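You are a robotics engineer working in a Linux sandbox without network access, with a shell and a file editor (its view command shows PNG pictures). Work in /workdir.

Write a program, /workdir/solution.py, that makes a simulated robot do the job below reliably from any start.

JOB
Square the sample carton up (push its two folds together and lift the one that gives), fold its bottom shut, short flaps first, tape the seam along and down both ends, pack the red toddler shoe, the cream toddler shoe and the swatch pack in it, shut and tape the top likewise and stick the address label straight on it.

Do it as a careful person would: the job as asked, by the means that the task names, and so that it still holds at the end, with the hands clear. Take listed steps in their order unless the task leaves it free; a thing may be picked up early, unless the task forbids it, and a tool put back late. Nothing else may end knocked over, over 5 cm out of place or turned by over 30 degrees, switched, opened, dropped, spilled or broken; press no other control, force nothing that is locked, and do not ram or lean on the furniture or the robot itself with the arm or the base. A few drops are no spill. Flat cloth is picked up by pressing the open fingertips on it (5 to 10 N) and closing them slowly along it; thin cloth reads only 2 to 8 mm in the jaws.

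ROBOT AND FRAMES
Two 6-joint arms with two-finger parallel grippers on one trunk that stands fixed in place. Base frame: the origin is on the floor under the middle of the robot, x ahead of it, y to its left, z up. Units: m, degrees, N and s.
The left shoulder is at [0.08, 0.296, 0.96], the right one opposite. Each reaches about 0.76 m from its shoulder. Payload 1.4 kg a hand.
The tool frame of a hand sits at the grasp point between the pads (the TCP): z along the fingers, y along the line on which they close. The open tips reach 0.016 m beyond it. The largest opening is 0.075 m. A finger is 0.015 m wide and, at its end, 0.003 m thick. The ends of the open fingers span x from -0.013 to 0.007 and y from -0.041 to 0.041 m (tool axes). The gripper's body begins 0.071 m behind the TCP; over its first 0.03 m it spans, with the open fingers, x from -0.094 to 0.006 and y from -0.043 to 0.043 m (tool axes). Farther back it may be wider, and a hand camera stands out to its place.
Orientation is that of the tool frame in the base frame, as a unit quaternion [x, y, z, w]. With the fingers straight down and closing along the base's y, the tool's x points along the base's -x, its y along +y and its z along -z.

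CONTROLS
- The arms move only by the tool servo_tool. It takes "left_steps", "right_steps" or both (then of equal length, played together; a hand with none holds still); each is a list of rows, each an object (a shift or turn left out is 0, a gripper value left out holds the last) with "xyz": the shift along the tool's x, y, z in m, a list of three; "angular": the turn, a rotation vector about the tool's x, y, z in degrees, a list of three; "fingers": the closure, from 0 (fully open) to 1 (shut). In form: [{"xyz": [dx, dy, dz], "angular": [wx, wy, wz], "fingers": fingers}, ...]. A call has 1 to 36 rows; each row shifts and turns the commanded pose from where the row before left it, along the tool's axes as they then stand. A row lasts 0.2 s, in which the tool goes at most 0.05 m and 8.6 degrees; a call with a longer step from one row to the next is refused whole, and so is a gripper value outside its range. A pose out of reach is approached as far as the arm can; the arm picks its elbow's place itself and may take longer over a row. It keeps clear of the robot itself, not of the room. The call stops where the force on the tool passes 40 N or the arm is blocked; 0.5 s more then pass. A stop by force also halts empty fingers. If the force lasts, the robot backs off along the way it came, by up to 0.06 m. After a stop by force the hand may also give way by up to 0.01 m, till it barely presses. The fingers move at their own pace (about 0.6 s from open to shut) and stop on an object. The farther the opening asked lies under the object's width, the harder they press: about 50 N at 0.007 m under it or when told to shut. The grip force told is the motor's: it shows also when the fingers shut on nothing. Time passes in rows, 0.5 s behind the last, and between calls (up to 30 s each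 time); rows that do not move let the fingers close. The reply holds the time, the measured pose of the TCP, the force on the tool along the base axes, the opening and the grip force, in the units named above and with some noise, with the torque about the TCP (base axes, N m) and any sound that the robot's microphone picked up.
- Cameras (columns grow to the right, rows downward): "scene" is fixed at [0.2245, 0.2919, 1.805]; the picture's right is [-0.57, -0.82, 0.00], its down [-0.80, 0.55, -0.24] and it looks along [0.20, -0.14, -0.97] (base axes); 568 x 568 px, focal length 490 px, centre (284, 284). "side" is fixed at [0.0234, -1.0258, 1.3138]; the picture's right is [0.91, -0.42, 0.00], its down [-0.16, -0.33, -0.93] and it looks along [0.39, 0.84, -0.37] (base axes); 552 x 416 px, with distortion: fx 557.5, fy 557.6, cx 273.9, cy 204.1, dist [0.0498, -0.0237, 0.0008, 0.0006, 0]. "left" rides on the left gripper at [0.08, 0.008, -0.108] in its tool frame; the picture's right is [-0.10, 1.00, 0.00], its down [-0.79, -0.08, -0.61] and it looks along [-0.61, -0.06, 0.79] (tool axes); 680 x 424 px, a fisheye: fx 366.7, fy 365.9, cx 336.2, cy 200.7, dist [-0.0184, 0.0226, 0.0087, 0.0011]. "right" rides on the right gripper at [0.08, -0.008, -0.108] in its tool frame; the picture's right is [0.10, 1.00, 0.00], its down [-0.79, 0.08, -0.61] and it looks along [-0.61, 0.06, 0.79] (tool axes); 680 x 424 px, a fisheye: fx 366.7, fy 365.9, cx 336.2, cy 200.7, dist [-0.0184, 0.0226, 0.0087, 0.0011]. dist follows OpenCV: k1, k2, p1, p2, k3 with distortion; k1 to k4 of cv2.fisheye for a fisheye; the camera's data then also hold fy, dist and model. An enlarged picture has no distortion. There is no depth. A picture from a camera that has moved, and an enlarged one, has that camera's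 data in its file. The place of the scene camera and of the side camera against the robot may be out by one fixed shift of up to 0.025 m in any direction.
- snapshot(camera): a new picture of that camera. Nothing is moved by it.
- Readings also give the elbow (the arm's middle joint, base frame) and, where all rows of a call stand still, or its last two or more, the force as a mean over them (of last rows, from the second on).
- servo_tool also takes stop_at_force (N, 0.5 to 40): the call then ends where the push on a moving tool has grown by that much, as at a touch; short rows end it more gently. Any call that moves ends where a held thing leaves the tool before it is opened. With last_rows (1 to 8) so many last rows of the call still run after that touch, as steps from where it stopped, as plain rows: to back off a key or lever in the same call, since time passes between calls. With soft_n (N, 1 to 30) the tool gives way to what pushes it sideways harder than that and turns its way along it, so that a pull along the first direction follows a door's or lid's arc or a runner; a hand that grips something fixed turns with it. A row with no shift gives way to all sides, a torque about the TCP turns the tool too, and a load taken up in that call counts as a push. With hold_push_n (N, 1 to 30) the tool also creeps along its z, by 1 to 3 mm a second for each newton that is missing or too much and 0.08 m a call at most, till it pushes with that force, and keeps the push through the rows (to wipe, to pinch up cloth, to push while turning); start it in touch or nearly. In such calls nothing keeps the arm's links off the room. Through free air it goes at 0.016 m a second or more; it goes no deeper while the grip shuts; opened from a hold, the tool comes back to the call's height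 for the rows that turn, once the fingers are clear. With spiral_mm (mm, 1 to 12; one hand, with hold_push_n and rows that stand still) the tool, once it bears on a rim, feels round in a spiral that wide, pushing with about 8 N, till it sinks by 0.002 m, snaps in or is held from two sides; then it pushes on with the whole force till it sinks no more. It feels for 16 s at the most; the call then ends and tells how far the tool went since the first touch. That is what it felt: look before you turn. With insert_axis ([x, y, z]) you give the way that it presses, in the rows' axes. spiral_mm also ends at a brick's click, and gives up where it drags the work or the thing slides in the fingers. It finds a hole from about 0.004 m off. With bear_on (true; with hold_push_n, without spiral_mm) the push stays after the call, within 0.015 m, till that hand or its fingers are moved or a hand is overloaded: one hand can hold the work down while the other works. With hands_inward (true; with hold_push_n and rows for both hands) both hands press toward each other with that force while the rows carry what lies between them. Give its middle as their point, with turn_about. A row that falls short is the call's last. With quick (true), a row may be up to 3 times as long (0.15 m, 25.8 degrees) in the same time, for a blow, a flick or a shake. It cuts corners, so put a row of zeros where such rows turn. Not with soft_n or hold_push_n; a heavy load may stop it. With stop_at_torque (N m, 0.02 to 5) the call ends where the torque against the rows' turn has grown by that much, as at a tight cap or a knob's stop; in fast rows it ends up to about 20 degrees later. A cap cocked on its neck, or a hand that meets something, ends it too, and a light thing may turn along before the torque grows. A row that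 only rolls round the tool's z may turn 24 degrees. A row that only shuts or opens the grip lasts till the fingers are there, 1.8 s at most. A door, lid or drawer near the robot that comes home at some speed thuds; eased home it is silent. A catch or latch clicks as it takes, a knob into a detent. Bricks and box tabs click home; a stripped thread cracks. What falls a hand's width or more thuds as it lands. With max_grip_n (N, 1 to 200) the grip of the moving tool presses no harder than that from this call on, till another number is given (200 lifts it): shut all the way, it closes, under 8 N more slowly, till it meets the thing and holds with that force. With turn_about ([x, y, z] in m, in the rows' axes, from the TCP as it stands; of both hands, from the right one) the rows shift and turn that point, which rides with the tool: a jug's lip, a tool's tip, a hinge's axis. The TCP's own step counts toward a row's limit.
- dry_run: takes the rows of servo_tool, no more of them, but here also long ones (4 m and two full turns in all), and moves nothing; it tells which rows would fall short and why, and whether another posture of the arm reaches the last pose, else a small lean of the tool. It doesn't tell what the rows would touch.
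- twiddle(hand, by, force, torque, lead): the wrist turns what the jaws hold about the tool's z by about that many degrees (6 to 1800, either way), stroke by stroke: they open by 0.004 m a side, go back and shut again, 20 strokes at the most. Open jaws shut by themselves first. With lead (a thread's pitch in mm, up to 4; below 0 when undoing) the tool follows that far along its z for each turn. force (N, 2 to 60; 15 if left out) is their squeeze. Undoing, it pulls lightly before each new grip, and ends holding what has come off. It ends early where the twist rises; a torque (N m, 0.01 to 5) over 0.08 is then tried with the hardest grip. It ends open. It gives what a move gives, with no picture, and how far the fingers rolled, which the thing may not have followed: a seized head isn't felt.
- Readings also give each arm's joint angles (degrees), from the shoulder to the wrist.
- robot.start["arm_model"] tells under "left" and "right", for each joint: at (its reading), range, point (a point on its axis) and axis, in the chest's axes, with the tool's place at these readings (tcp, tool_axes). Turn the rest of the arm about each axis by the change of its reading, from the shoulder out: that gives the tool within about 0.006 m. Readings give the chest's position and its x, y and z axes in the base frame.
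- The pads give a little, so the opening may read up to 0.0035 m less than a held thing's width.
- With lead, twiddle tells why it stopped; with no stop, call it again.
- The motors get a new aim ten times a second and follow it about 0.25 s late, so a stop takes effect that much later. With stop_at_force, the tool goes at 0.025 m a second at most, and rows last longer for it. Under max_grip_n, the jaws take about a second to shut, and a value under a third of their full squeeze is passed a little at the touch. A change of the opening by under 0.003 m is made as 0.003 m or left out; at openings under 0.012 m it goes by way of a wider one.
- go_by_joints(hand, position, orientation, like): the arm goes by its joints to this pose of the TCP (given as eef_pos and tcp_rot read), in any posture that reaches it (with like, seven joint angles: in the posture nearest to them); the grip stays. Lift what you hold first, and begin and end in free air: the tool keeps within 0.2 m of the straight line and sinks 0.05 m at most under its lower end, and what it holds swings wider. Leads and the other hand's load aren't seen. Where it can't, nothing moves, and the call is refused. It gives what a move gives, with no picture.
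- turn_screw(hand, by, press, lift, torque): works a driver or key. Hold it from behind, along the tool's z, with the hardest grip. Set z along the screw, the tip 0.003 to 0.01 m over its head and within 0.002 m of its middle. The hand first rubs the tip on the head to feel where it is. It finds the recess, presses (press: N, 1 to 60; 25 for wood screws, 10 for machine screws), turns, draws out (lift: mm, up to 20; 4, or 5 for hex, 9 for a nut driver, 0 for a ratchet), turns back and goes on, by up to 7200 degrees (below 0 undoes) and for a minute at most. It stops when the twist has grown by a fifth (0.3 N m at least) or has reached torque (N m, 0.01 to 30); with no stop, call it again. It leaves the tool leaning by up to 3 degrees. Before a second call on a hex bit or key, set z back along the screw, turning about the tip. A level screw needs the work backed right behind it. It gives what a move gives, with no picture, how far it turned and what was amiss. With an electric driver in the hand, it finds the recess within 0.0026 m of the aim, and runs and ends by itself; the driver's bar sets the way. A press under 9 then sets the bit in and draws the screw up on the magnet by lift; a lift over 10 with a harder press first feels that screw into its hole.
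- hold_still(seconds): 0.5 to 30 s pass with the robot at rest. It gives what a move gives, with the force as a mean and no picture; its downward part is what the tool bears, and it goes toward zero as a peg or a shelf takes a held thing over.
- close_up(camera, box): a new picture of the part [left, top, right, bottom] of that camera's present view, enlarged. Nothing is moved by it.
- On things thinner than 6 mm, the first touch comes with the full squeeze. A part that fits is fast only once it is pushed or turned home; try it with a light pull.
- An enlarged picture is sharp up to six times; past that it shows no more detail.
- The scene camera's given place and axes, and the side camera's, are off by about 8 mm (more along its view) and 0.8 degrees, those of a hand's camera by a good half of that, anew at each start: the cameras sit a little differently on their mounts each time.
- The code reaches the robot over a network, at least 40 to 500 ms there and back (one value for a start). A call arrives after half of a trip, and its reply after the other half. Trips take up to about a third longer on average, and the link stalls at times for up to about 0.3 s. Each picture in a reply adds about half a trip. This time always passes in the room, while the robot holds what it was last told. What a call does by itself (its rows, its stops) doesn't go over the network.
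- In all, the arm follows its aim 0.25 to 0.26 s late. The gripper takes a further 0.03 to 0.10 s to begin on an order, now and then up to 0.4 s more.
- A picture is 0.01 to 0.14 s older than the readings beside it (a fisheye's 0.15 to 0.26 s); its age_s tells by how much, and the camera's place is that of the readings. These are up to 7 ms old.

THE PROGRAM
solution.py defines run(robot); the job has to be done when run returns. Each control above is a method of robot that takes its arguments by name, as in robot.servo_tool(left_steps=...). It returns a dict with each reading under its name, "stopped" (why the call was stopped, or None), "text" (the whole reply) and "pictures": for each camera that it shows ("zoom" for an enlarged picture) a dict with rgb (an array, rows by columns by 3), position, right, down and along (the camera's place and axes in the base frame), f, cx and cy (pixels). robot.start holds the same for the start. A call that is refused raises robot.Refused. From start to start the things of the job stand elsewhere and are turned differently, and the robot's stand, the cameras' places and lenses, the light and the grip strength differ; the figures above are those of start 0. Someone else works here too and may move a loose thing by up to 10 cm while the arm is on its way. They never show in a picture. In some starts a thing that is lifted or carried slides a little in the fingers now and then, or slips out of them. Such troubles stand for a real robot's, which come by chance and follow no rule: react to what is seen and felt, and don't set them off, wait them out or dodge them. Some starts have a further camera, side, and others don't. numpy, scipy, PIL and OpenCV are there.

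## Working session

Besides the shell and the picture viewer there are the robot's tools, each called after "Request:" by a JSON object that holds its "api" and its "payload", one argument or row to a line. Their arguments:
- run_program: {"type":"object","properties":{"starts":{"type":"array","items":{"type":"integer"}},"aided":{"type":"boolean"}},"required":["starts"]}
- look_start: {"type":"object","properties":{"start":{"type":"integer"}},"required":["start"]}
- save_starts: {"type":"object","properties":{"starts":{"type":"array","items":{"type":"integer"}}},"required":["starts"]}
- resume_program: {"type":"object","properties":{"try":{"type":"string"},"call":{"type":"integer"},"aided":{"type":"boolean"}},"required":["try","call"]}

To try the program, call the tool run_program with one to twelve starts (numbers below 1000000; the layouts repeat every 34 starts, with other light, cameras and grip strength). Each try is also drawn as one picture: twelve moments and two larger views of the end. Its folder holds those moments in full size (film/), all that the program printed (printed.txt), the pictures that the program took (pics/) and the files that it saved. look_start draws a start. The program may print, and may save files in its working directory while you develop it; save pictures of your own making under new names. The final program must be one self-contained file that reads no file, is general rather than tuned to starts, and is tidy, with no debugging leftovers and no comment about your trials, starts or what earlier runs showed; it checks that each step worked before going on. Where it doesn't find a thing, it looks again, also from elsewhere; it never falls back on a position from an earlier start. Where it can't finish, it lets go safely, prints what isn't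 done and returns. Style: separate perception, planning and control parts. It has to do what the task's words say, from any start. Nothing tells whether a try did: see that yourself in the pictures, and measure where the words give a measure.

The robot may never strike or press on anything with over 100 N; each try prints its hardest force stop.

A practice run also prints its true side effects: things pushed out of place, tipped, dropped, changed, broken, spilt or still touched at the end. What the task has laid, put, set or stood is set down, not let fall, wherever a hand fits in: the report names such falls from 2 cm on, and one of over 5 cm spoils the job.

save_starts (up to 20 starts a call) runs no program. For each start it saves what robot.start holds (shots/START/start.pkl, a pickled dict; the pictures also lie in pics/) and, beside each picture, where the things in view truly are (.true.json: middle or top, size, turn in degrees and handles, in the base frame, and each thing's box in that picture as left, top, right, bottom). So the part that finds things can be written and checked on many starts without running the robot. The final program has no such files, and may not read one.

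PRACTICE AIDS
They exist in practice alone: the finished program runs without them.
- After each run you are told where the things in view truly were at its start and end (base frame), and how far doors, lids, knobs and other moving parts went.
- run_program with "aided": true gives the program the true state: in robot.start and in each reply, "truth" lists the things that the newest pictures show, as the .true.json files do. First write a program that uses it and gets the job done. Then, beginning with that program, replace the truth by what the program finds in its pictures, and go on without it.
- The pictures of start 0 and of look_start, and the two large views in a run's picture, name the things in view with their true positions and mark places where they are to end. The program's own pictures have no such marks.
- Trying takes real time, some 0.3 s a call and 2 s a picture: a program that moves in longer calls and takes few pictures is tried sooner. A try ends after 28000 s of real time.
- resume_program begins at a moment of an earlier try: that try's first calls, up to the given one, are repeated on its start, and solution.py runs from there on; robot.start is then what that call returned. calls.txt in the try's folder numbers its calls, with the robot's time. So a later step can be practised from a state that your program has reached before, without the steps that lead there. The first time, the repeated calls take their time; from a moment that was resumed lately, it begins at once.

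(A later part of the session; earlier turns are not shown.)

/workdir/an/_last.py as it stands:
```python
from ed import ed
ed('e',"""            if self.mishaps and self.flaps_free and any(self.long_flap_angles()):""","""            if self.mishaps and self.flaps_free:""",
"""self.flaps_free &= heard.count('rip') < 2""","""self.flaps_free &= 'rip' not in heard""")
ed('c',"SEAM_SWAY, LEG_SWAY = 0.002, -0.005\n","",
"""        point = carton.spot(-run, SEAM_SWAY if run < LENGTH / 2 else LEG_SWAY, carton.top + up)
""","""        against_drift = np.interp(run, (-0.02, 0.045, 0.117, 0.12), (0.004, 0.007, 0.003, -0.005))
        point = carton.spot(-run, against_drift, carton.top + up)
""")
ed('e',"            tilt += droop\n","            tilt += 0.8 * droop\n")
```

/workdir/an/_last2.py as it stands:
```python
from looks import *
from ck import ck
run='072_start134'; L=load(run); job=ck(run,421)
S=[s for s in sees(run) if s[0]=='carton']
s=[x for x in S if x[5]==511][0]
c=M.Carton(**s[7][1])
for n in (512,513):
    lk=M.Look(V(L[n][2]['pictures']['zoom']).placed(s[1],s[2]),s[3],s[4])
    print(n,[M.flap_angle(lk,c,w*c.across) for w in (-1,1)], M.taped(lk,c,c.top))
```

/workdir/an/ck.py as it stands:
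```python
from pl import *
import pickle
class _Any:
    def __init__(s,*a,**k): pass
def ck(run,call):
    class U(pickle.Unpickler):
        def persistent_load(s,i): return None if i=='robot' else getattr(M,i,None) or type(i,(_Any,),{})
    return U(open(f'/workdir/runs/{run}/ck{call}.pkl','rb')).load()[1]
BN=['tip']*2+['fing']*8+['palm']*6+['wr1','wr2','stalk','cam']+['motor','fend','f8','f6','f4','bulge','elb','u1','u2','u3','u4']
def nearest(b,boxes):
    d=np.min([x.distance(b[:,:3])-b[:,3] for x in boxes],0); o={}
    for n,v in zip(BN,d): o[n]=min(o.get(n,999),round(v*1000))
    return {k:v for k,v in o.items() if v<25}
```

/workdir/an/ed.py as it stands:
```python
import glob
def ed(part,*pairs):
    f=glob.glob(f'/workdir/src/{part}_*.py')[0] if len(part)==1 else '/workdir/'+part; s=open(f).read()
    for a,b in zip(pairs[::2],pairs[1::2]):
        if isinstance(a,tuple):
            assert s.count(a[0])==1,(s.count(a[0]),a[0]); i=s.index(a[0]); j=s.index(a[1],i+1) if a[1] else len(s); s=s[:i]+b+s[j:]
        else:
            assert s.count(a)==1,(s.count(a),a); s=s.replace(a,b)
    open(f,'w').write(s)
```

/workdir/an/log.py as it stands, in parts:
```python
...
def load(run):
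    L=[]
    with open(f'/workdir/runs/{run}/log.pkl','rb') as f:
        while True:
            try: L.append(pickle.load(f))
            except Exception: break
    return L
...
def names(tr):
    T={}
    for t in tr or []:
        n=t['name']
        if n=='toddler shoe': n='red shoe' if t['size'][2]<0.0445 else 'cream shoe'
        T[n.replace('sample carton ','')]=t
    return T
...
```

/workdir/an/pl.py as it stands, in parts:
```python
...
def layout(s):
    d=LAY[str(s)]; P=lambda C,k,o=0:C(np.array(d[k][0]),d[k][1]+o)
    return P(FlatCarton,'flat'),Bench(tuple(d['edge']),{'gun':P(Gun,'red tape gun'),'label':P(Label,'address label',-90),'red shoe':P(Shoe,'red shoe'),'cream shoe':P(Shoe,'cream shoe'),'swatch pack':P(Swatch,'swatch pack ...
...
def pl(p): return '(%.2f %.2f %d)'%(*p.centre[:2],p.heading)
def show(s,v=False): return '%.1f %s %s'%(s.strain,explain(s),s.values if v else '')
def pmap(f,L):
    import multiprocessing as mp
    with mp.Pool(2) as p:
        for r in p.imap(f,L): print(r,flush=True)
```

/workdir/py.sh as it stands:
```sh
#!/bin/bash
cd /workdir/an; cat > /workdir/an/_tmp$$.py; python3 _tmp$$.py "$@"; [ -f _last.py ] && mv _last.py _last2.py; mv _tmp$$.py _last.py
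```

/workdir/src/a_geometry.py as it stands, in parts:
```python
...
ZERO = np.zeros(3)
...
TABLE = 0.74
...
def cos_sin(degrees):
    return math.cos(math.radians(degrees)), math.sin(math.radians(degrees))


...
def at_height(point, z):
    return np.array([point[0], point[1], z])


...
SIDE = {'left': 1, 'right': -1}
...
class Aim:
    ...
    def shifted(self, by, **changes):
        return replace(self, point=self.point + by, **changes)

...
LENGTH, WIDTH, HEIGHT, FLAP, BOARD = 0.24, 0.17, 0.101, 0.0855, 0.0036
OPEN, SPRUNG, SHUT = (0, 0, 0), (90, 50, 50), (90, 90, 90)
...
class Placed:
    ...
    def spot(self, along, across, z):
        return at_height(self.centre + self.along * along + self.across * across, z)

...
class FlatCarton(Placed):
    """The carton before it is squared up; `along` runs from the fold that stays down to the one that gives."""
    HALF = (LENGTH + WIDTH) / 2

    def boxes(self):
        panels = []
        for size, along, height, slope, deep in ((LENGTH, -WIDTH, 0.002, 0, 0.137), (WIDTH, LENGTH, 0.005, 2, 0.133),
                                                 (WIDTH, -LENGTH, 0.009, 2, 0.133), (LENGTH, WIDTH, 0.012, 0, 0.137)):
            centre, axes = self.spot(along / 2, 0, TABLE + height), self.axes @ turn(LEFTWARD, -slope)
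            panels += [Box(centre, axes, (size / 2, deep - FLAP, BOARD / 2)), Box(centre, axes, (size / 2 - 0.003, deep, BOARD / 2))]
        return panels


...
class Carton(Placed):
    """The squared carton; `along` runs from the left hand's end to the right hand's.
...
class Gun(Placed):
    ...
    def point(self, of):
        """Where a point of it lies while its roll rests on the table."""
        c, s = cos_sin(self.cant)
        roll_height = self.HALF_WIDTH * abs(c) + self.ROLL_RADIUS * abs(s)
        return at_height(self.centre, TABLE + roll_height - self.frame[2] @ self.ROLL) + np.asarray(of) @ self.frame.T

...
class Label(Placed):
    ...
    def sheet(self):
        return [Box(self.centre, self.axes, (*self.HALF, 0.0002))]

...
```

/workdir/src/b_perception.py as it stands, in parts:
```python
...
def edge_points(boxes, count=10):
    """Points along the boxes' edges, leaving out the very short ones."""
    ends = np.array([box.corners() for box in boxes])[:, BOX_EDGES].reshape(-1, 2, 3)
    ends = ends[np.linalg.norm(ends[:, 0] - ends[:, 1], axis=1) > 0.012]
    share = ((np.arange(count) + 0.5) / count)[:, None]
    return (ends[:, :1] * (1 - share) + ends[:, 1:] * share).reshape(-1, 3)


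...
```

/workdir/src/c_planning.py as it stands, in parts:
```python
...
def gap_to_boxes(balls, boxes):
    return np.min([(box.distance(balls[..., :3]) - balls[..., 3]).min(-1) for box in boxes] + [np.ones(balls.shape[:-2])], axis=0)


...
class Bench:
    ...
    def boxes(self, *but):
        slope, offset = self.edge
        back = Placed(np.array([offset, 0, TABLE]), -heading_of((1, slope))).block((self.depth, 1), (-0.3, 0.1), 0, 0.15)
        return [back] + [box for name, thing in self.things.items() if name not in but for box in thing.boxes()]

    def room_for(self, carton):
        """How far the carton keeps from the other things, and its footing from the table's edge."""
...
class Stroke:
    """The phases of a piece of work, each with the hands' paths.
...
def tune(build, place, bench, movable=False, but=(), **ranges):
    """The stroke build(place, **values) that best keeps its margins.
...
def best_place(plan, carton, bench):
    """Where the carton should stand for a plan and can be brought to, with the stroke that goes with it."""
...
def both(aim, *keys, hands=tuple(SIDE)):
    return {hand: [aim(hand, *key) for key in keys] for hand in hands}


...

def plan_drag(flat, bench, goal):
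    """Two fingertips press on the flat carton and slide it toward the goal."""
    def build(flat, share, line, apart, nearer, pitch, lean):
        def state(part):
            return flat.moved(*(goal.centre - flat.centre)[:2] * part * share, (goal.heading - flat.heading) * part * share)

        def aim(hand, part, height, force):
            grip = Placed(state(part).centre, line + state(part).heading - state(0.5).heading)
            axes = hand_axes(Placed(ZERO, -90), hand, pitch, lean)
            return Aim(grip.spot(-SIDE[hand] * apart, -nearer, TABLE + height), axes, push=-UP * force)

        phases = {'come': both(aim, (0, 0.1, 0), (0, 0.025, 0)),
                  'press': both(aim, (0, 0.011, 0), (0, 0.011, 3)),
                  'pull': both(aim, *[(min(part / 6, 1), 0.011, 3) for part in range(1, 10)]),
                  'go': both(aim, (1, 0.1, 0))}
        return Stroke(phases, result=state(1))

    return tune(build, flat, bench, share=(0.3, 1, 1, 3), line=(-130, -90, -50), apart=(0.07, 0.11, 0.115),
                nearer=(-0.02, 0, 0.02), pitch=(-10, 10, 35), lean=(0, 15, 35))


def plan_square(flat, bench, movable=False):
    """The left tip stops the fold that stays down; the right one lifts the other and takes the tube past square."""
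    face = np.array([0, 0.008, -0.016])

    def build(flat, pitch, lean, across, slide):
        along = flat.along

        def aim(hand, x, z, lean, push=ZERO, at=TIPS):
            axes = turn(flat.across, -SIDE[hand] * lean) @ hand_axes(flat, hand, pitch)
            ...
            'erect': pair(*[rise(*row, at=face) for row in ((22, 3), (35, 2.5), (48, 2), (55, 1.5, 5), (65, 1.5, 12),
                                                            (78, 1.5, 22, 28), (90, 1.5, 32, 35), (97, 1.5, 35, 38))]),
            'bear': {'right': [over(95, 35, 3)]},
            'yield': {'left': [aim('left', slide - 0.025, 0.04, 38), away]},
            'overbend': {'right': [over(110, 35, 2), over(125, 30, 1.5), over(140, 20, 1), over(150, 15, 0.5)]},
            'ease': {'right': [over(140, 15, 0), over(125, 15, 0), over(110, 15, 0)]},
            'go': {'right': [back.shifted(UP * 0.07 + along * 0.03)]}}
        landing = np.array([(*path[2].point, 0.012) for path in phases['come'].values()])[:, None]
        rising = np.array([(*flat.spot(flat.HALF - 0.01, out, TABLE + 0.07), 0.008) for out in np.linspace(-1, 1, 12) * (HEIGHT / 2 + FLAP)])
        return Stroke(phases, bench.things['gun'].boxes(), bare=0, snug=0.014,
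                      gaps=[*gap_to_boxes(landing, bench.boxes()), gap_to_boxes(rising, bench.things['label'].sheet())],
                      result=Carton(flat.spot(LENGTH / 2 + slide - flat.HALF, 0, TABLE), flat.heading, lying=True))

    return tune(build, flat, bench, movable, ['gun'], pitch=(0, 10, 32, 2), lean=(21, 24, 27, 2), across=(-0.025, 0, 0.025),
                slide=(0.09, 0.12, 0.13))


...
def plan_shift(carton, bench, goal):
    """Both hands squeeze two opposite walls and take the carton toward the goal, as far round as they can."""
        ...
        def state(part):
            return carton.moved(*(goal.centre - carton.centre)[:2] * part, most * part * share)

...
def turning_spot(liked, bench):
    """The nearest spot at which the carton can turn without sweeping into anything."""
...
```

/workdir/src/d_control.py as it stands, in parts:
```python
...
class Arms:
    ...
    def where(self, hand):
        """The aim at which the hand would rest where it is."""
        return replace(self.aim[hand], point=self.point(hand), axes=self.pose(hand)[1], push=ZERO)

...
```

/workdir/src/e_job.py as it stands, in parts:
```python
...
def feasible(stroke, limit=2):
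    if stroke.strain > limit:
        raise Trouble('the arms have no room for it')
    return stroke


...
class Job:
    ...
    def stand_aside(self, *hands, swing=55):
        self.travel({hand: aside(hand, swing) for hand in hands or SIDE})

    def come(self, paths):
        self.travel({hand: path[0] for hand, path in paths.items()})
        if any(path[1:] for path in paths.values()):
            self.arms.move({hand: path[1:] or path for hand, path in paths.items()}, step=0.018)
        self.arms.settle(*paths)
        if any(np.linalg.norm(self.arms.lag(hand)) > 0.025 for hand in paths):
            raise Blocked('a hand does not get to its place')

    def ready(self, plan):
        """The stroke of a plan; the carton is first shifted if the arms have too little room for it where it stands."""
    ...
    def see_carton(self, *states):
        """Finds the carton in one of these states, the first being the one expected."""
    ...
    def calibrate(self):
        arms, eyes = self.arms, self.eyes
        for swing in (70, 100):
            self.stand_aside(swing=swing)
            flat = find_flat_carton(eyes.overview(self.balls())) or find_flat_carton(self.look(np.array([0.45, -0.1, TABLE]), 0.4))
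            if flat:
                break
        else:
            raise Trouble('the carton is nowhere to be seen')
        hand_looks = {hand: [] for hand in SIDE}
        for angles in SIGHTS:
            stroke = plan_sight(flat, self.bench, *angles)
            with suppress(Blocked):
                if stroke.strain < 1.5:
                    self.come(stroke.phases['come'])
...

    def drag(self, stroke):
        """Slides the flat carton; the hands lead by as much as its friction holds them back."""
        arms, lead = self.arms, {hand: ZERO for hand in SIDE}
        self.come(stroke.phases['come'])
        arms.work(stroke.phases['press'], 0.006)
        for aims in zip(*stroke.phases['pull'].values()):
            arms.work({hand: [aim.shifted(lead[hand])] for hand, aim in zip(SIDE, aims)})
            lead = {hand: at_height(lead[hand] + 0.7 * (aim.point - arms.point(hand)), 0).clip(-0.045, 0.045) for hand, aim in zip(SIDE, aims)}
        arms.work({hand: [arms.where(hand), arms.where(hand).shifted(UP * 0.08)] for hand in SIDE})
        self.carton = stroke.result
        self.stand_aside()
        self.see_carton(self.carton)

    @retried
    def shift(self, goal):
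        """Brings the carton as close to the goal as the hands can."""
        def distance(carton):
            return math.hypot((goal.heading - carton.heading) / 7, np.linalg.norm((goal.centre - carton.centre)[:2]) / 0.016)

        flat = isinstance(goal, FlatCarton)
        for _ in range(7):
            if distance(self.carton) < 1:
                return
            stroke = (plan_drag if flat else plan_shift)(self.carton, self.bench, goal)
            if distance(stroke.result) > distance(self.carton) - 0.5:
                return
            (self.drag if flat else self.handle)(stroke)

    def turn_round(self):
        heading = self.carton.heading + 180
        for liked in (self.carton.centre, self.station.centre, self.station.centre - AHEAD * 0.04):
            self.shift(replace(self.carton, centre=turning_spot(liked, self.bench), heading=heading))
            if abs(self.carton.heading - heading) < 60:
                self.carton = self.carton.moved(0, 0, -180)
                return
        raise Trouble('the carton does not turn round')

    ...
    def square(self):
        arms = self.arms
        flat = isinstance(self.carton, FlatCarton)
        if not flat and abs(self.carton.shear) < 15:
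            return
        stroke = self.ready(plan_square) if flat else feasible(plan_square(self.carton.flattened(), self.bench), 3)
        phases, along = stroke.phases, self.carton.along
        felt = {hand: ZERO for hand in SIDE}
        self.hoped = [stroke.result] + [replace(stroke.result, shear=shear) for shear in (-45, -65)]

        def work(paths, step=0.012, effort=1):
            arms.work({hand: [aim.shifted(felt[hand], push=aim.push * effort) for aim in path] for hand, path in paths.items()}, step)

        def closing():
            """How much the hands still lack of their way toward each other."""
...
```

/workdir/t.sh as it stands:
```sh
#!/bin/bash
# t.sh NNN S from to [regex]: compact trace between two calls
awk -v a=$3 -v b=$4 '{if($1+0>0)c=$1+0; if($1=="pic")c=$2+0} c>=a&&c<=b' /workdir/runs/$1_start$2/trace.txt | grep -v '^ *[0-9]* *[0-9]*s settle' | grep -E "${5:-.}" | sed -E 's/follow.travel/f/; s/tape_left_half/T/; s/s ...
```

View /workdir/pics/a.png

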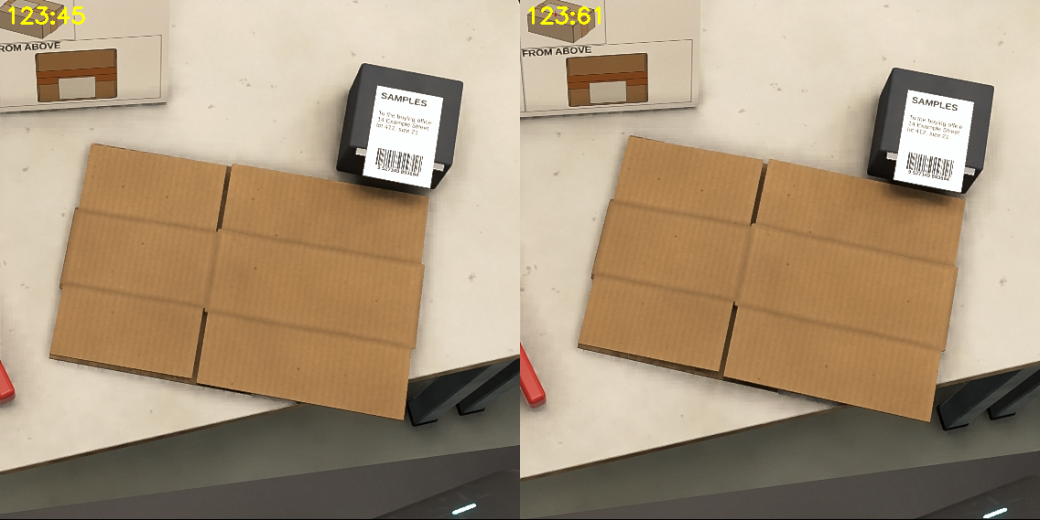

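```bash
cd /workdir && cat an/pl.py | head -60; cat an/fake.py | head -70
```

```text
import os; os.environ['OMP_NUM_THREADS']=os.environ['OPENBLAS_NUM_THREADS']='1'
from log import *
import json,time
M=src('a','b','c','d','e'); globals().update({k:v for k,v in M.__dict__.items() if k[0]!='_'})
LAY=json.load(open('/workdir/an/layouts.json'))
def layout(s):
    d=LAY[str(s)]; P=lambda C,k,o=0:C(np.array(d[k][0]),d[k][1]+o)
    return P(FlatCarton,'flat'),Bench(tuple(d['edge']),{'gun':P(Gun,'red tape gun'),'label':P(Label,'address label',-90),'red shoe':P(Shoe,'red shoe'),'cream shoe':P(Shoe,'cream shoe'),'swatch pack':P(Swatch,'swatch pack')})
_tune=M.tune
def tune2(build,place,bench,movable=False,but=(),**r):
    last={}
    def b2(p,**v): last.update(v); return build(p,**v)
    s=_tune(b2,place,bench,movable,but,**r); s.values={k:round(float(v),3 if abs(v)<1.01 else 0) for k,v in last.items()}; s.values.update(getattr(build,'keywords',{})); s.bench=bench; s.but=but; return s
M.tune=tune2
_rep=M.replace
def rep2(o,**k):
    n=_rep(o,**k)
    if hasattr(o,'values'): n.values,n.bench,n.but=o.values,o.bench,o.but
    return n
M.replace=rep2
def explain(s,lim=.6):
    names=[n for n,p in s.phases.items() for i in range(max(len(x) for x in p.values()))]; out=[]; arms=[]
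    def add(tag,v):
        if v.max()>lim: out.append('%s@%s %.1f'%(tag,names[v.argmax()],v.max()))
    for h,t in s.tracks().items():
        q,sl=inverse(h,np.array([a.tcp for a in t]),np.array([a.axes for a in t])); b=arm_balls(h,q,[a.opening for a in t]); i=sl.argmin()
        m=np.minimum(q[i]-JOINT_LOW,JOINT_HIGH-q[i]); add(h[0]+':'+('q%d=%d'%(m.argmin()+1,q[i][m.argmin()]) if m.min()<=sl[i]+1e-6 else 'reach'),1-sl/JOINT_MARGIN)
        for n,th in s.bench.things.items():
            if n not in s.but: add(h[0]+':'+n,1-gap_to_boxes(b,th.boxes())/CLEARANCE)
        add(h[0]+':back',1-gap_to_boxes(b,s.bench.boxes()[:1])/CLEARANCE); add(h[0]+':work',1-(gap_to_boxes(b[:,s.bare:],s.work)+s.snug)/CLEARANCE); add(h[0]+':rt',1-gap_to_robot_and_table(b)/CLEARANCE)
        arms.append(arm_balls(h,q,[a.opening for a in t],s.load if h=='left' else NO_BALLS))
    if len(arms)==2: add('arms',1-(gap_between(*arms)-.004)/CLEARANCE)
    out+=['gap%d %.1f'%(i,1-g/CLEARANCE) for i,g in enumerate(s.gaps) if 1-g/CLEARANCE>lim]
    return ' '.join(out)
def pl(p): return '(%.2f %.2f %d)'%(*p.centre[:2],p.heading)
def show(s,v=False): return '%.1f %s %s'%(s.strain,explain(s),s.values if v else '')
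def pmap(f,L):
    import multiprocessing as mp
    with mp.Pool(2) as p:
        for r in p.imap(f,L): print(r,flush=True)
"""dry check of the job with an ideal robot and ideal sight"""
from pl import *
import pl as PL
m=src('a','b','c','d','e'); from scipy.spatial.transform import Rotation as Rot
def one(n):
    flat,bench=layout(n); cv=lambda o:getattr(m,type(o).__name__)(o.centre,o.heading); out=[]
    class Fake:
        class Refused(Exception): pass
        def __init__(s): s.start=pickle.load(open(f'/workdir/shots/{n}/start.pkl','rb')); s.r=dict(s.start,text='heard rip',stopped=None); s.calls=0
        def servo_tool(s,**kw):
            for h in SIDE:
                p=np.array(s.r[h+'_eef_pos']); R=Rot.from_quat(s.r[h+'_tcp_rot'])
                for row in kw.get(h+'_steps',[]):
                    p=p+R.apply(row.get('xyz',[0,0,0])); R=R*Rot.from_rotvec(np.radians(row.get('angular',[0,0,0])))
                    if 'fingers' in row: s.r[h+'_grip_width']=(1-row['fingers'])*.075 or {25:.04,200:.02}.get(kw.get('max_grip_n'),0)
                s.r[h+'_eef_pos']=p; s.r[h+'_tcp_rot']=R.as_quat(); s.r[h+'_joint angles']=np.insert(inverse(h,p,R.as_matrix())[0],2,0)
            s.calls+=1; s.r['time']+=.8+.2*len(kw.get('left_steps') or kw['right_steps']); return dict(s.r)
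        def hold_still(s,seconds): s.r['time']+=seconds; return dict(s.r)
    r=Fake(); m.JOINT_FRICTION=m.JOINT_FRICTION*0; m.JOINT_STIFFNESS=m.JOINT_STIFFNESS*0+1e3; j=m.Job(r)
    def sc(e,*a): j.carton=e
    j.see_carton=sc; j.see_thing=lambda n,*a:j.bench.things[n]; j.look=lambda *a:None; m.find_label_on_carton=lambda l,c:(m.label_on(c,0),c); m.find_label_on_feeder=lambda l:None; j.hand_view=lambda h:None; m.is_background=lambda v:False; m.find_held_gun=lambda *a:(0,m.ZERO); m.find_carton=lambda *a,**k:None; m.taped=lambda *a:[True]*12; j.holds=lambda *a:True; j.long_flap_angles=lambda:j.carton.upper[1:]
    fr=M.find_route; hd=m.Job.handle
    def h2(s):
        if s.strain>1.1: out.append('[handle %.1f]'%s.strain)
        if 'squeeze' in s.phases and s.result.lying==j.carton.lying:
            w=np.r_[(s.result.centre-j.carton.centre)[:2],s.result.heading-j.carton.heading]; g=np.min([j.bench.room_for(j.carton.moved(*w*k)) for k in np.linspace(0,1,9)],0)
            if g[0]<-.02 or g[1]<-.003: out.append('[room %d %d]'%tuple(g*1000))
        hd(j,s)
    j.handle=h2
    def r2(p):
        s=m.Job.ready(j,p)
        if s.strain>1: out.append('[strain %.1f]'%s.strain)
        return s
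    j.ready=r2
    def fr2(*a):
        w=fr(*a)
        if w[1]>.003: out.append('[route %s %d]'%(a[0][0],w[1]*1000))
        z=forward(a[0],w[0])[0][:,2]
        if len(a[4]) and z.max()>max(z[0],z[-1])+.07: out.append('[high %s %.2f]'%(j.held.name[:3],z.max()))
        return w
    m.find_route=fr2
    j.stand_aside(swing=70)
    for a in m.SIGHTS: j.come(m.plan_sight(cv(flat),j.bench,*a).phases['come'])
    j.stand_aside(swing=95); j.carton=cv(flat); j.bench=m.Bench(bench.edge,{k:cv(v) for k,v in bench.things.items()}); j.gun_home=j.bench.things['gun']; t0=time.time()
    for i,(name,step) in list(enumerate(j.steps()))[1:]:
        out.append('%d:'%i)
        try: step()
        except m.Trouble as e: out.append('TROUBLE %s'%e); break
    out=[o for o,p in zip(out,out[1:]+[':']) if not(o[-1]==p[-1]==':')]
    return '%d cpu %d calls %d t %d '%(n,time.time()-t0,r.calls,r.r['time'])+' '.join(out)
pmap(one,[int(a) for a in sys.argv[1:]] or range(34))
```

```bash
cd /workdir && cat > an/sq.py <<'E'
from pl import *
def one(n):
    flat,b=layout(n); s=plan_square(flat,b); s0=s.strain
    if not s.sound:
        t=best_place(plan_square,flat,b)
        if t.strain<s.strain-.15: s=t
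    f=s.place; e=np.array([(*f.spot(a,HEIGHT/2+FLAP,TABLE+z),0) for a in np.linspace(0,.205,22) for z in (.02,.075)]+[(*f.spot(.205,a,TABLE+z),0) for a in np.linspace(-.136,.136,22) for z in (.02,.075)])
    g=gap_to_boxes(e,b.things['label'].boxes())
    return '%2d %.1f %s->%s feeder %d %s'%(n,s0,pl(flat),pl(f) if f is not flat else '',g*1000,show(s)) if g<.04 or s.strain>.6 else ''
pmap(one,[int(a) for a in sys.argv[1:]] or range(34))
E
cd an; python3 sq.py | grep .
```

```text
 2 1.2 (0.45 -0.16 -89)->(0.47 -0.14 -82) feeder 15 0.0  
 3 25.2 (0.41 -0.09 -179)->(0.41 -0.15 -114) feeder 10 0.3  
 4 1.2 (0.52 -0.06 -83)->(0.44 -0.08 -88) feeder -2 0.0  
 5 0.5 (0.48 -0.13 -91)-> feeder 39 0.5  
 6 1.1 (0.33 -0.11 -90)->(0.33 -0.13 -91) feeder 4 0.0  
 8 0.5 (0.38 -0.04 -91)-> feeder 39 0.5  
10 2.0 (0.34 -0.16 -97)->(0.39 -0.17 -86) feeder 2 0.3  
11 0.3 (0.46 -0.11 -99)-> feeder 11 0.3  
13 1.6 (0.35 -0.03 -89)->(0.36 -0.05 -91) feeder 22 0.0  
15 1.2 (0.38 -0.11 -79)->(0.39 -0.12 -68) feeder 4 0.3  
16 0.7 (0.43 -0.13 -88)-> feeder 31 0.7 r:label@touch 0.7 
19 1.2 (0.44 -0.04 -116)->(0.41 -0.08 -105) feeder 9 0.0  
20 0.6 (0.52 -0.15 -85)-> feeder 20 0.6 gap0 0.6 
21 1.2 (0.42 -0.03 -103)->(0.42 -0.10 -109) feeder 0 0.2  
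22 0.5 (0.37 -0.17 -97)-> feeder 1 0.5  
23 0.5 (0.46 -0.12 -90)-> feeder 39 0.5  
24 0.5 (0.51 -0.02 -83)-> feeder 39 0.5  
25 2.6 (0.48 -0.21 -79)->(0.44 -0.17 -92) feeder 21 0.0  
26 0.2 (0.37 -0.14 -109)-> feeder 10 0.2  
27 1.2 (0.46 -0.03 -80)->(0.39 -0.04 -98) feeder 0 0.4  
28 0.6 (0.51 -0.01 -84)-> feeder 9 0.6 gap0 0.6 
31 0.0 (0.44 -0.13 -101)-> feeder 13 0.0  
32 0.0 (0.46 -0.09 -66)-> feeder 39 0.0  
33 0.5 (0.45 -0.12 -95)-> feeder 39 0.5  
```

```bash
cd /workdir && ./py.sh <<'E'
from ed import ed
ed('c',"""        rising = np.array([(*flat.spot(flat.HALF - 0.01, out, TABLE + 0.07), 0.008) for out in np.linspace(-1, 1, 12) * (HEIGHT / 2 + FLAP)])
""","""        rising = np.array([(*flat.spot(flat.HALF - 0.01, out, TABLE + 0.07), 0.008) for out in np.linspace(-1, 1, 12) * flat.DEPTH])
        far_edge = np.array([(*flat.spot(x, flat.DEPTH, TABLE + 0.07), 0.01) for x in np.linspace(0, flat.HALF - 0.01, 12)])
        feeder = bench.things['label']
""",
"""gaps=[*gap_to_boxes(landing, bench.boxes()), gap_to_boxes(rising, bench.things['label'].sheet())],""",
"""gaps=[*gap_to_boxes(landing, bench.boxes()), gap_to_boxes(rising, feeder.sheet()), gap_to_boxes(far_edge, feeder.boxes())],""")
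ed('a',"    HALF = (LENGTH + WIDTH) / 2\n","    HALF, DEPTH = (LENGTH + WIDTH) / 2, HEIGHT / 2 + FLAP\n")
E
cd an; sed -i 's/+\[(\*f.spot(.205,a,TABLE+z),0) for a in np.linspace(-.136,.136,22) for z in (.02,.075)\]//' sq.py; python3 sq.py | grep .
```

```text
 3 25.2 (0.41 -0.09 -179)->(0.41 -0.15 -114) feeder 18 0.4  
 4 1.2 (0.52 -0.06 -83)->(0.44 -0.08 -84) feeder 14 0.0  
 6 1.1 (0.33 -0.11 -90)->(0.31 -0.13 -90) feeder 14 0.1  
11 0.3 (0.46 -0.11 -99)-> feeder 29 0.3  
13 1.6 (0.35 -0.03 -89)->(0.36 -0.05 -91) feeder 22 0.0  
16 0.7 (0.43 -0.13 -88)-> feeder 64 0.7 r:label@touch 0.7 
19 1.2 (0.44 -0.04 -116)->(0.41 -0.08 -105) feeder 29 0.0  
20 0.6 (0.52 -0.15 -85)-> feeder 238 0.6 gap0 0.6 
21 1.6 (0.42 -0.03 -103)->(0.40 -0.03 -109) feeder 17 0.7 gap4 0.7 
22 0.5 (0.37 -0.17 -97)-> feeder 23 0.5  
25 2.6 (0.48 -0.21 -79)->(0.44 -0.17 -92) feeder 21 0.0  
26 0.2 (0.37 -0.14 -109)-> feeder 10 0.2  
27 1.2 (0.46 -0.03 -80)->(0.40 -0.03 -96) feeder 6 0.5  
28 0.6 (0.51 -0.01 -84)-> feeder 247 0.6 gap0 0.6 
31 0.1 (0.44 -0.13 -101)-> feeder 13 0.1  
```

```bash
cd /workdir && ./py.sh <<'E'
from ed import ed
ed('c',"flat.DEPTH, TABLE + 0.07), 0.01) for x","flat.DEPTH, TABLE + 0.077), 0.008) for x")
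from pl import *
print(layout(21)[1].things['label'])
E
cd an; python3 sq.py | grep .
```

```text
Label(centre=array([ 0.536, -0.287,  0.815]), heading=-200.0)
 3 25.2 (0.41 -0.09 -179)->(0.41 -0.15 -114) feeder 16 0.3  
 4 1.2 (0.52 -0.06 -83)->(0.44 -0.08 -85) feeder 13 0.0  
 6 1.1 (0.33 -0.11 -90)->(0.31 -0.13 -90) feeder 12 0.1  
11 0.3 (0.46 -0.11 -99)-> feeder 29 0.3  
13 1.6 (0.35 -0.03 -89)->(0.36 -0.05 -91) feeder 22 0.0  
16 0.7 (0.43 -0.13 -88)-> feeder 64 0.7 r:label@touch 0.7 
19 1.2 (0.44 -0.04 -116)->(0.41 -0.08 -105) feeder 31 0.0  
20 0.6 (0.52 -0.15 -85)-> feeder 238 0.6 gap0 0.6 
21 1.4 (0.42 -0.03 -103)->(0.41 -0.03 -110) feeder 16 0.6 gap4 0.6 
22 0.5 (0.37 -0.17 -97)-> feeder 23 0.5  
25 2.6 (0.48 -0.21 -79)->(0.44 -0.17 -92) feeder 21 0.0  
26 0.2 (0.37 -0.14 -109)-> feeder 10 0.2  
27 1.2 (0.46 -0.03 -80)->(0.40 -0.04 -93) feeder 7 0.3  
28 0.6 (0.51 -0.01 -84)-> feeder 247 0.6 gap0 0.6 
31 0.0 (0.44 -0.13 -101)-> feeder 13 0.0  
```

```bash
cd /workdir && ./py.sh <<'E'
from ck import *
run='072_start131'; L=load(run); import glob
print(sorted(glob.glob('/workdir/runs/%s/ck*'%run)))
for i in (60,61,62,63):
    r=L[i][2]; print(i,len(L[i][1].get('left_steps',[])),r['left_eef_pos'],r['left_contact_force'],r['left_wrist_torque'],r['left_joint angles'],r['right_contact_force'])
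print(L[62][2]['stopped']); print([np.round(x['xyz'],3).tolist()+np.round(x['angular'],1).tolist() for x in L[62][1]['left_steps'][:5]])
for i in (58,59): print(i,L[i][2]['left_contact_force'],L[i][2]['left_eef_pos'])
E
for s in 124 125 126 127 128 130 132 133 134; do n=$(grep -m1 "square.BEAR" runs/072_start$s/trace.txt | awk '{print $1}'); cd an; python3 -c "
from log import *
L=load('072_start$s'); r=L[$n][2]; print($s,r['left_eef_pos'],r['left_contact_force'],r['left_joint angles'], L[$n+1][2]['left_contact_force'])"; cd ..; done
```

```text
['/workdir/runs/072_start131/ck0.pkl', '/workdir/runs/072_start131/ck31.pkl']
60 27 [0.3593, -0.0222, 0.7626] [-1.1, 1.3, 0.6] [0.12, 0.03, 0.01] [37.8, 36.9, 0.0, 122.6, -14.1, 78.6, 62.1] [-1.4, -3.9, 1.4]
61 0 [0.3599, -0.0231, 0.7633] [0.2, 2.3, 1.0] [0.08, 0.0, 0.02] [37.8, 36.9, 0.0, 122.6, -14.4, 78.4, 62.2] [-3.9, -2.8, 3.5]
62 14 [0.3547, -0.0181, 0.7669] [-2.5, 0.7, 1.6] [-0.04, 0.0, -0.02] [37.5, 35.4, 0.0, 124.2, -14.4, 77.8, 61.3] [1.1, -0.9, 0.0]
63 12 [0.3356, 0.0118, 0.8501] [-0.7, -0.2, -0.8] [-0.01, -0.04, 0.06] [35.6, 15.4, 0.0, 128.9, 1.4, 77.1, 59.7] [0.8, -0.4, -2.1]
stopped in row 4 (left hand): the force on the tool passed its limit at 40 N (the readings are from after the stop); the commanded pose is now the measured one
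[[-0.001, -0.005, -0.007, 0.1, -0.0, 1.7], [-0.001, 0.012, -0.018, -1.7, 0.3, -0.3], [-0.001, 0.012, -0.018, -1.6, 0.3, -0.3], [-0.007, 0.007, -0.017, -2.6, -1.3, 0.3], [-0.003, 0.005, -0.018, -1.7, 0.0, 0.4]]
58 [-2.3, 2.3, 1.8] [0.329, 0.0855, 0.7514]
59 [1.8, -1.1, -2.2] [0.3282, 0.0893, 0.7516]
124 [0.3695, -0.054, 0.7596] [1.0, 2.2, 0.4] [38.8, 42.9, 0.0, 111.1, -8.6, 72.2, 47.4] [-0.2, -0.7, -2.7]
125 [0.4534, -0.0301, 0.7646] [1.3, 0.8, -1.6] [29.1, 54.4, 0.0, 84.2, 15.1, 64.1, 38.0] [-0.5, -0.5, -1.9]
126 [0.4726, 0.0629, 0.7731] [0.0, 1.7, -0.3] [17.7, 43.7, 0.0, 107.8, -5.7, 64.2, 45.5] [-1.5, -1.0, -1.0]
127 [0.4189, -0.0893, 0.7751] [1.3, 2.0, -1.3] [37.1, 51.0, 0.0, 91.4, 2.5, 67.3, 46.6] [-0.3, 0.0, -1.8]
128 [0.3911, -0.0443, 0.7681] [1.5, 1.5, 0.9] [33.0, 59.2, 0.0, 73.5, 36.2, 53.8, 17.1] [-3.1, -0.1, -0.8]
130 [0.4736, 0.0677, 0.7759] [-0.6, 1.4, 0.4] [18.5, 41.3, 0.0, 111.2, -9.9, 68.0, 41.3] [-0.7, -0.2, -1.9]
132 [0.4526, -0.0482, 0.772] [3.0, 1.1, -1.6] [30.4, 55.8, 0.0, 80.4, 15.9, 60.2, 29.5] [-0.1, 0.4, -2.0]
133 [0.4613, -0.0284, 0.7748] [2.4, 0.6, -0.6] [27.6, 56.0, 0.0, 79.4, 18.6, 57.8, 26.6] [0.8, -0.5, -1.2]
134 [0.4184, -0.0043, 0.7641] [-1.3, 2.1, -1.9] [32.8, 39.8, 0.0, 116.4, -12.7, 82.2, 64.4] [-0.3, -0.5, -2.1]
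```

```bash
cd /workdir && ./py.sh <<'E'
from ck import *
run='072_start131'; L=load(run)
print(L[62][2]['text'][:900]); print(L[61][2]['time'])
print([np.round(x['xyz'],3).tolist()+np.round(x['angular'],1).tolist()+[x['fingers']] for x in L[62][1]['left_steps'][:3]], L[61][2]['left_grip_width'], L[62][2]['left_grip_width'])
T=names(L[62][2]['truth']); print({k:(v['centre'],v.get('yaw')) for k,v in T.items() if 'gun' in k})
T=names(L[60][2]['truth']); print({k:(v['centre'],v.get('yaw')) for k,v in T.items() if 'gun' in k})
E
cat an/stops.py; tail -5 runs/072_start131/printed.txt
```

```text
time: 136.1
left_eef_pos: [0.3547, -0.0181, 0.7669]
left_tcp_rot: [-0.164, 0.935, -0.292, 0.116]
left_contact_force: [-2.5, 0.7, 1.6]
left_wrist_torque: [-0.04, 0.0, -0.02]
left_grip_width: 0.0
left_gripper_force: 45.4
left_joint angles: [37.5, 35.4, 0.0, 124.2, -14.4, 77.8, 61.3]
left_elbow: [0.197, 0.195, 1.1749]
right_eef_pos: [0.4276, -0.259, 0.9161]
right_tcp_rot: [-0.149, 0.931, -0.303, 0.14]
right_contact_force: [1.1, -0.9, 0.0]
right_wrist_torque: [0.06, 0.04, -0.02]
right_grip_width: 0.0
right_gripper_force: 44.6
right_joint angles: [22.3, 23.5, 0.0, 97.7, 49.5, 128.0, 0.9]
right_elbow: [0.1762, -0.2519, 1.2021]
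left joints allow a turn about the tool's z of: [190.0, -50.0]
chest position: [-0.0001, 0.0001, 0.96]
chest axes: [[1.0, 0.0, 0.0], [0.0, 1.0, 0.0], [0.0, 0.0, 1.0]]
stops so far: 1, the hardest at 40 N
stopped in row 4 (left hand): the force on the tool passed its limi
134.8
[[-0.001, -0.005, -0.007, 0.1, -0.0, 1.7, 1.0], [-0.001, 0.012, -0.018, -1.7, 0.3, -0.3, 1.0], [-0.001, 0.012, -0.018, -1.6, 0.3, -0.3, 1.0]] 0.0 0.0
{}
{}
from log import *
import glob,re
for d in sorted(glob.glob(f'/workdir/runs/{sys.argv[1]}_start*/log.pkl')):
    run=d.split('/')[-2]; L=load(run); c0=L[0][1]['call']; tr={l.split()[0]:l.split()[2] for l in open(f'/workdir/runs/{run}/trace.txt') if re.match(r' *\d+ +\d+s ',l)}
    for i,(k,kw,r) in enumerate(L):
        s=r.get('stopped')
        if s and 'held thing' not in s: print(run,i+c0,next((tr[str(j)] for j in range(i+c0,i+c0+5) if str(j) in tr),''),'%d rows'%len(kw.get('left_steps') or kw.get('right_steps') or []),s[:90],r['left_eef_pos'] if 'left' in s else r['right_eef_pos'])
Trying again: the arms have no room for it.
Trying again: the arms have no room for it.
Trying again: the arms have no room for it.
Trying again: the arms have no room for it.
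FAILED 1 square the carton up GivenUp(Trouble('the arms have no room for it'))
```

```bash
cd /workdir && ls runs/072_start131/film; cd an; python3 stops.py 072; python3 stops.py 064; python3 stops.py 062;  python3 stops.py 060
```

```text
00_0s.png
01_7s.png
02_25s.png
03_44s.png
04_55s.png
05_73s.png
06_84s.png
07_103s.png
08_115s.png
09_146s.png
10_162s.png
11_168s.png
072_start130 453 come.handle 5 rows stopped in row 5 (right hand): the force on the tool passed its limit at 40 N (the reading [0.4012, -0.2397, 0.8191]
072_start130 458 come.handle 5 rows stopped in row 5 (right hand): the force on the tool passed its limit at 40 N (the reading [0.3949, -0.2384, 0.8181]
072_start130 463 come.handle 5 rows stopped in row 5 (right hand): the force on the tool passed its limit at 40 N (the reading [0.399, -0.2395, 0.8196]
072_start131 62 square.YIELD 14 rows stopped in row 4 (left hand): the force on the tool passed its limit at 40 N (the readings [0.3547, -0.0181, 0.7669]
064_start108 369 push_flaps.straddle 14 rows stopped in row 14 (right hand): the force on the tool passed its limit at 43 N (the readin [0.4405, -0.1253, 0.8976]
```

View /workdir/runs/072_start131/film.png

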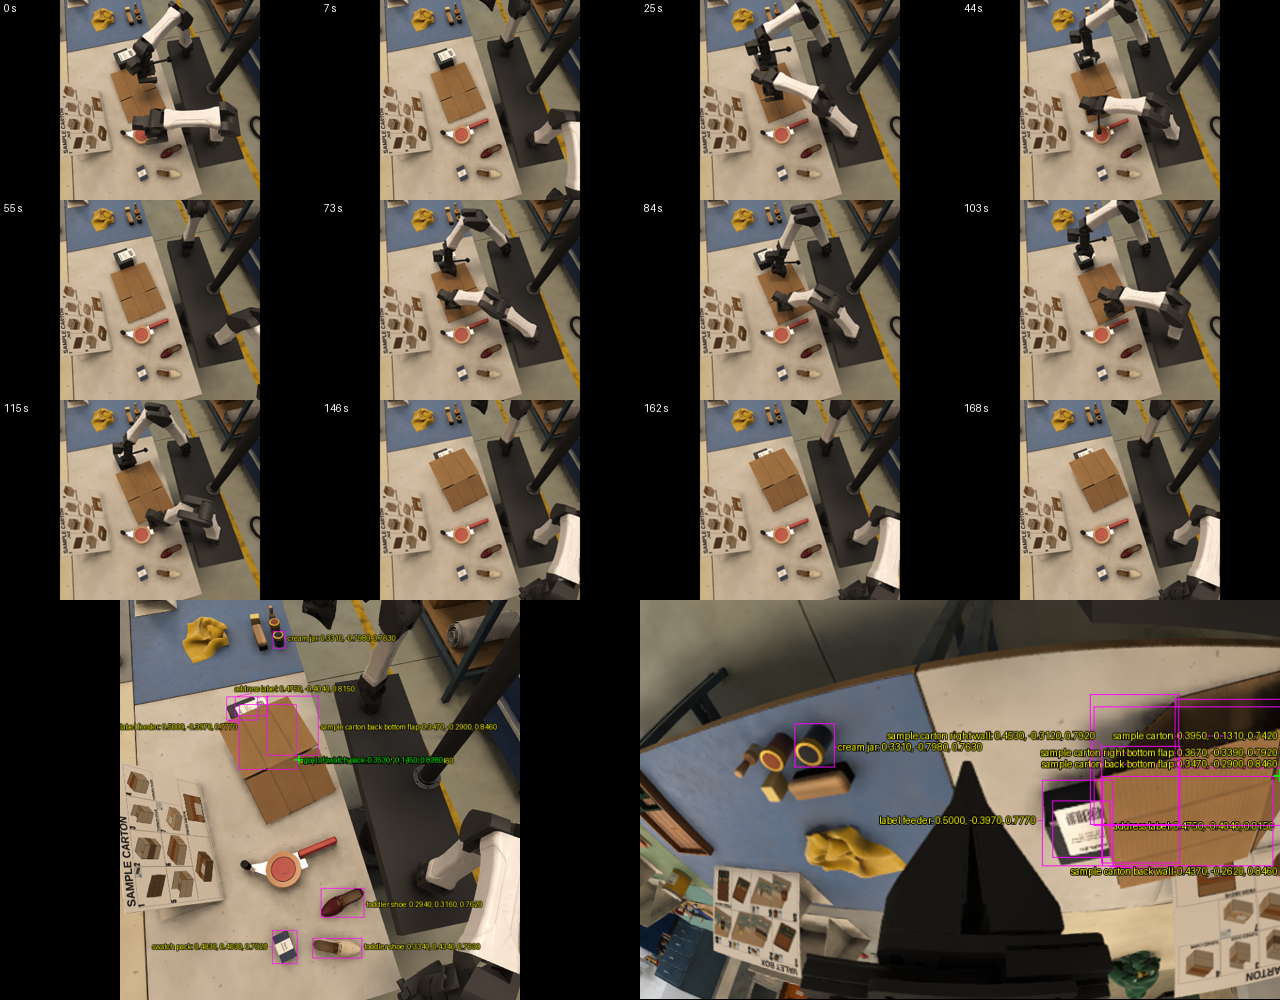

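```bash
cd /workdir && ./py.sh <<'E'
from ed import ed
ed('a',"""    HALF, DEPTH = (LENGTH + WIDTH) / 2, HEIGHT / 2 + FLAP

""","""    HALF, DEPTH = (LENGTH + WIDTH) / 2, HEIGHT / 2 + FLAP

    def flattened(self):
        return self

    def opened(self, angle):
        return Carton(self.spot(WIDTH / 2 * (cos_sin(angle)[0] - 1), 0, TABLE), self.heading, lying=True, shear=angle - 90)

""")
ed('c',"""def plan_drag(flat, bench, goal):
    \"\"\"Two fingertips press on the flat carton and slide it toward the goal.\"\"\"
""","""def plan_drag(carton, bench, goal):
    \"\"\"Two fingertips press a carton flat that is not yet square, and slide it toward the goal.\"\"\"
    top = edge_points(carton.boxes())[:, 2].max() - TABLE

""",
"both(aim, (0, 0.1, 0), (0, 0.025, 0)),","both(aim, (0, top + 0.085, 0), (0, top + 0.011, 0)),",
"""                  'go': both(aim, (1, 0.1, 0))}
        return Stroke(phases, result=state(1))

    return tune(build, flat, bench, share""","""                  'go': both(aim, (1, top + 0.08, 0))}
        return Stroke(phases, result=state(1))

    return tune(build, carton.flattened(), bench, share""",
"def plan_square(flat, bench, movable=False):","def plan_square(carton, bench, movable=False):",
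"""    return tune(build, flat, bench, movable, ['gun'], pitch=(0, 10, 32, 2), lean=(21, 24, 27, 2), across=(-0.025, 0, 0.025),
                slide=(0.09, 0.12, 0.13))""","""    return tune(build, carton.flattened(), bench, movable, ['gun'], pitch=(0, 10, 32, 2), lean=(21, 24, 27, 2),
                across=(-0.025, 0, 0.025), slide=(0.09, 0.12, 0.13))""")
ed('e',("    def drag(self, stroke):","    def turn_round(self):"),'''    def drag(self, stroke):
        """Slides the flat carton; the hands lead by as much as its friction holds them back."""
        arms, lead, flat = self.arms, {hand: ZERO for hand in SIDE}, stroke.result
        self.come(stroke.phases['come'])
        self.hoped = [flat] if isinstance(self.carton, FlatCarton) else [flat.opened(40), flat.opened(20), flat]
        arms.work(stroke.phases['press'], 0.006)
        for aims in zip(*stroke.phases['pull'].values()):
            arms.work({hand: [aim.shifted(lead[hand])] for hand, aim in zip(SIDE, aims)})
            for hand, aim in zip(SIDE, aims):
                lead[hand] = at_height(lead[hand] + 0.7 * (aim.point - arms.point(hand)), 0).clip(-0.045, 0.045)
        rise = stroke.phases['go']['left'][0].point - stroke.phases['pull']['left'][-1].point
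        arms.work({hand: [arms.where(hand), arms.where(hand).shifted(rise)] for hand in SIDE})
        self.carton = self.hoped[0]
        self.stand_aside()
        self.see_carton(*self.hoped)

    @retried
    def shift(self, goal):
        """Brings the carton as close to the goal as the hands can."""
        def distance(carton):
            carton = carton.flattened() if flat else carton
            return math.hypot((goal.heading - carton.heading) / 7, np.linalg.norm((goal.centre - carton.centre)[:2]) / 0.016)

        flat = isinstance(goal, FlatCarton)
        for _ in range(7):
            if distance(self.carton) < 1:
                return
            stroke = (plan_drag if flat else plan_shift)(self.carton, self.bench, goal)
            if distance(stroke.result) > distance(self.carton) - 0.5:
                return
            (self.drag if flat else self.handle)(stroke)

''',
"""        flat = isinstance(self.carton, FlatCarton)
        if not flat and abs(self.carton.shear) < 15:
            return
        stroke = self.ready(plan_square) if flat else feasible(plan_square(self.carton.flattened(), self.bench), 3)
""","""        if isinstance(self.carton, Carton) and abs(self.carton.shear) < 15:
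            return
        stroke = self.ready(plan_square)
""",
"""        if flat:
            self.come(phases['come'])""","""        if isinstance(self.carton, FlatCarton):
            self.come(phases['come'])""")
E
cat an/ed.py; ./t.sh 072 130 446 470 | cut -c1-110
```

```text
import glob
def ed(part,*pairs):
    f=glob.glob(f'/workdir/src/{part}_*.py')[0] if len(part)==1 else '/workdir/'+part; s=open(f).read()
    for a,b in zip(pairs[::2],pairs[1::2]):
        if isinstance(a,tuple):
            assert s.count(a[0])==1,(s.count(a[0]),a[0]); i=s.index(a[0]); j=s.index(a[1],i+1) if a[1] else len(s); s=s[:i]+b+s[j:]
        else:
            assert s.count(a)==1,(s.count(a),a); s=s.replace(a,b)
    open(f,'w').write(s)
446 put_back l[0 1 -1] c[461 -96 792] h-110 t89 w89 b:-,89,90,90 t:-,90,90,90 H[-54 16 20] 
447 grip left 0.055 -> 0.0549 ('red tape gun', True, 'in tool', '[-61 13 17]', 'at', '[442 262 769]', 17.0, 0)
448 release l[6 0 6] c[461 -96 792] h-110 t89 w89 b:-,89,90,90 t:-,90,90,90 
449 use_gun.RELEASE r[4 -2 -2] c[461 -96 792] h-110 t89 w89 b:-,89,-,90 t:90,90,90,90 
 pic 450 
 SEE carton 0.2s [465 -97] -109.6 err [4 -2] 0.5 
 pic 451 
452 f.come l[1 -1 -2] r[2 1 1] c[461 -96 792] h-110 t89 w89 b:89,89,-,- t:90,90,90,90 
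453 come.handle l[0 0 0] r[0 0 0] c[461 -96 792] h-110 t89 w89 b:89,89,-,- t:90,90,90,90 
!! Trying again: stopped in row 5 (right hand): the force on the tool passed its limit at 40 N (the readings a
454 draw_back.let_go.turn_round l[4 -1 7] r[1 1 -3] c[461 -96 792] h-110 t89 w89 b:89,89,-,- t:90,90,90,90 
455 f.aside l[-1 -2 -2] r[-3 1 -5] 
 pic 456 
 SEE carton 0.1s [465 -97] -109.5 
457 f.come l[2 3 -6] r[4 1 2] c[461 -96 792] h-110 t89 w89 b:89,89,-,- t:90,90,90,90 
458 come.handle l[0 0 0] r[0 0 0] c[461 -96 792] h-110 t89 w89 b:89,89,-,- t:90,90,90,90 
!! Trying again: stopped in row 5 (right hand): the force on the tool passed its limit at 40 N (the readings a
459 draw_back.let_go.turn_round l[-1 -1 1] r[0 -1 -3] c[461 -96 792] h-110 t89 w89 b:89,89,-,- t:90,90,90,90 
460 f.aside l[2 -2 -2] r[-2 0 -3] 
 pic 461 
 SEE carton 0.1s [465 -97] -109.6 
462 f.come l[-5 2 -5] r[2 3 3] c[461 -96 792] h-110 t89 w89 b:89,89,-,- t:90,90,90,90 
463 come.handle l[0 0 0] r[0 0 0] c[461 -96 792] h-110 t89 w89 b:89,89,-,- t:90,90,90,90 
!! Trying again: stopped in row 5 (right hand): the force on the tool passed its limit at 40 N (the readings a
464 draw_back.let_go.turn_round l[2 -2 4] r[1 2 -1] c[461 -96 792] h-110 t89 w89 b:89,89,-,- t:90,90,90,90 
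465 f.aside l[1 -1 -5] r[-2 0 -4] 
 pic 466 
 SEE carton 0.1s [465 -97] -109.6 
467 f.come l[-3 2 -2] r[2 5 3] c[461 -96 792] h-110 t89 w89 b:89,89,-,- t:90,90,90,90 
468 come.handle l[-2 -3 0] r[-4 1 -3] c[461 -96 792] h-110 t89 w89 b:89,89,-,- t:90,90,90,90 
```

```bash
cd /workdir && ls runs/072_start130/ck4*; ./py.sh <<'E'
from ck import *
import glob
c=sorted(int(x.split('ck')[-1][:-4]) for x in glob.glob('/workdir/runs/072_start130/ck*')); c=max(x for x in c if x<450)
j=ck('072_start130',c); car=replace(j.carton,centre=np.array([.465,-.097,.74]),heading=-109.6,upper=SHUT)
print(j.bench.things['label'], j.bench.room_for(car), pl(j.station))
goal=replace(car,centre=turning_spot(car.centre,j.bench),heading=car.heading+180)
s=plan_shift(car,j.bench,goal); print(show(s,1),pl(s.result))
L=load('072_start130'); 
for i in (30,452,470,len(L)-1): 
    T=names(L[i][2]['truth']); print(i,[(k,v['centre'],v['yaw'],v['size']) for k,v in T.items() if 'feeder' in k])
E
```

```text
runs/072_start130/ck401.pkl
Label(centre=array([ 0.3582, -0.3181,  0.815 ]), heading=np.float64(-161.40325003019535)) [np.float64(0.09505591482512138), np.float64(0.014162199609270181)] (0.45 -0.06 -90)
0.8 r:label@come 0.8 {'share': 0.867, 'left_pitch': 13.0, 'left_lean': 30.0, 'left_last_lean': 30.0, 'right_pitch': 44.0, 'right_lean': 13.0, 'right_last_lean': 12.0, 'quarters': 0, 'most': np.float64(89.6)} (0.47 -0.08 -31)
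30 []
452 [('label feeder', [0.377, -0.308, 0.777], -72.0, [0.12, 0.118, 0.075])]
470 [('label feeder', [0.377, -0.308, 0.777], -72.0, [0.12, 0.118, 0.075])]
574 [('label feeder', [0.378, -0.307, 0.777], -72.0, [0.12, 0.118, 0.075])]
```

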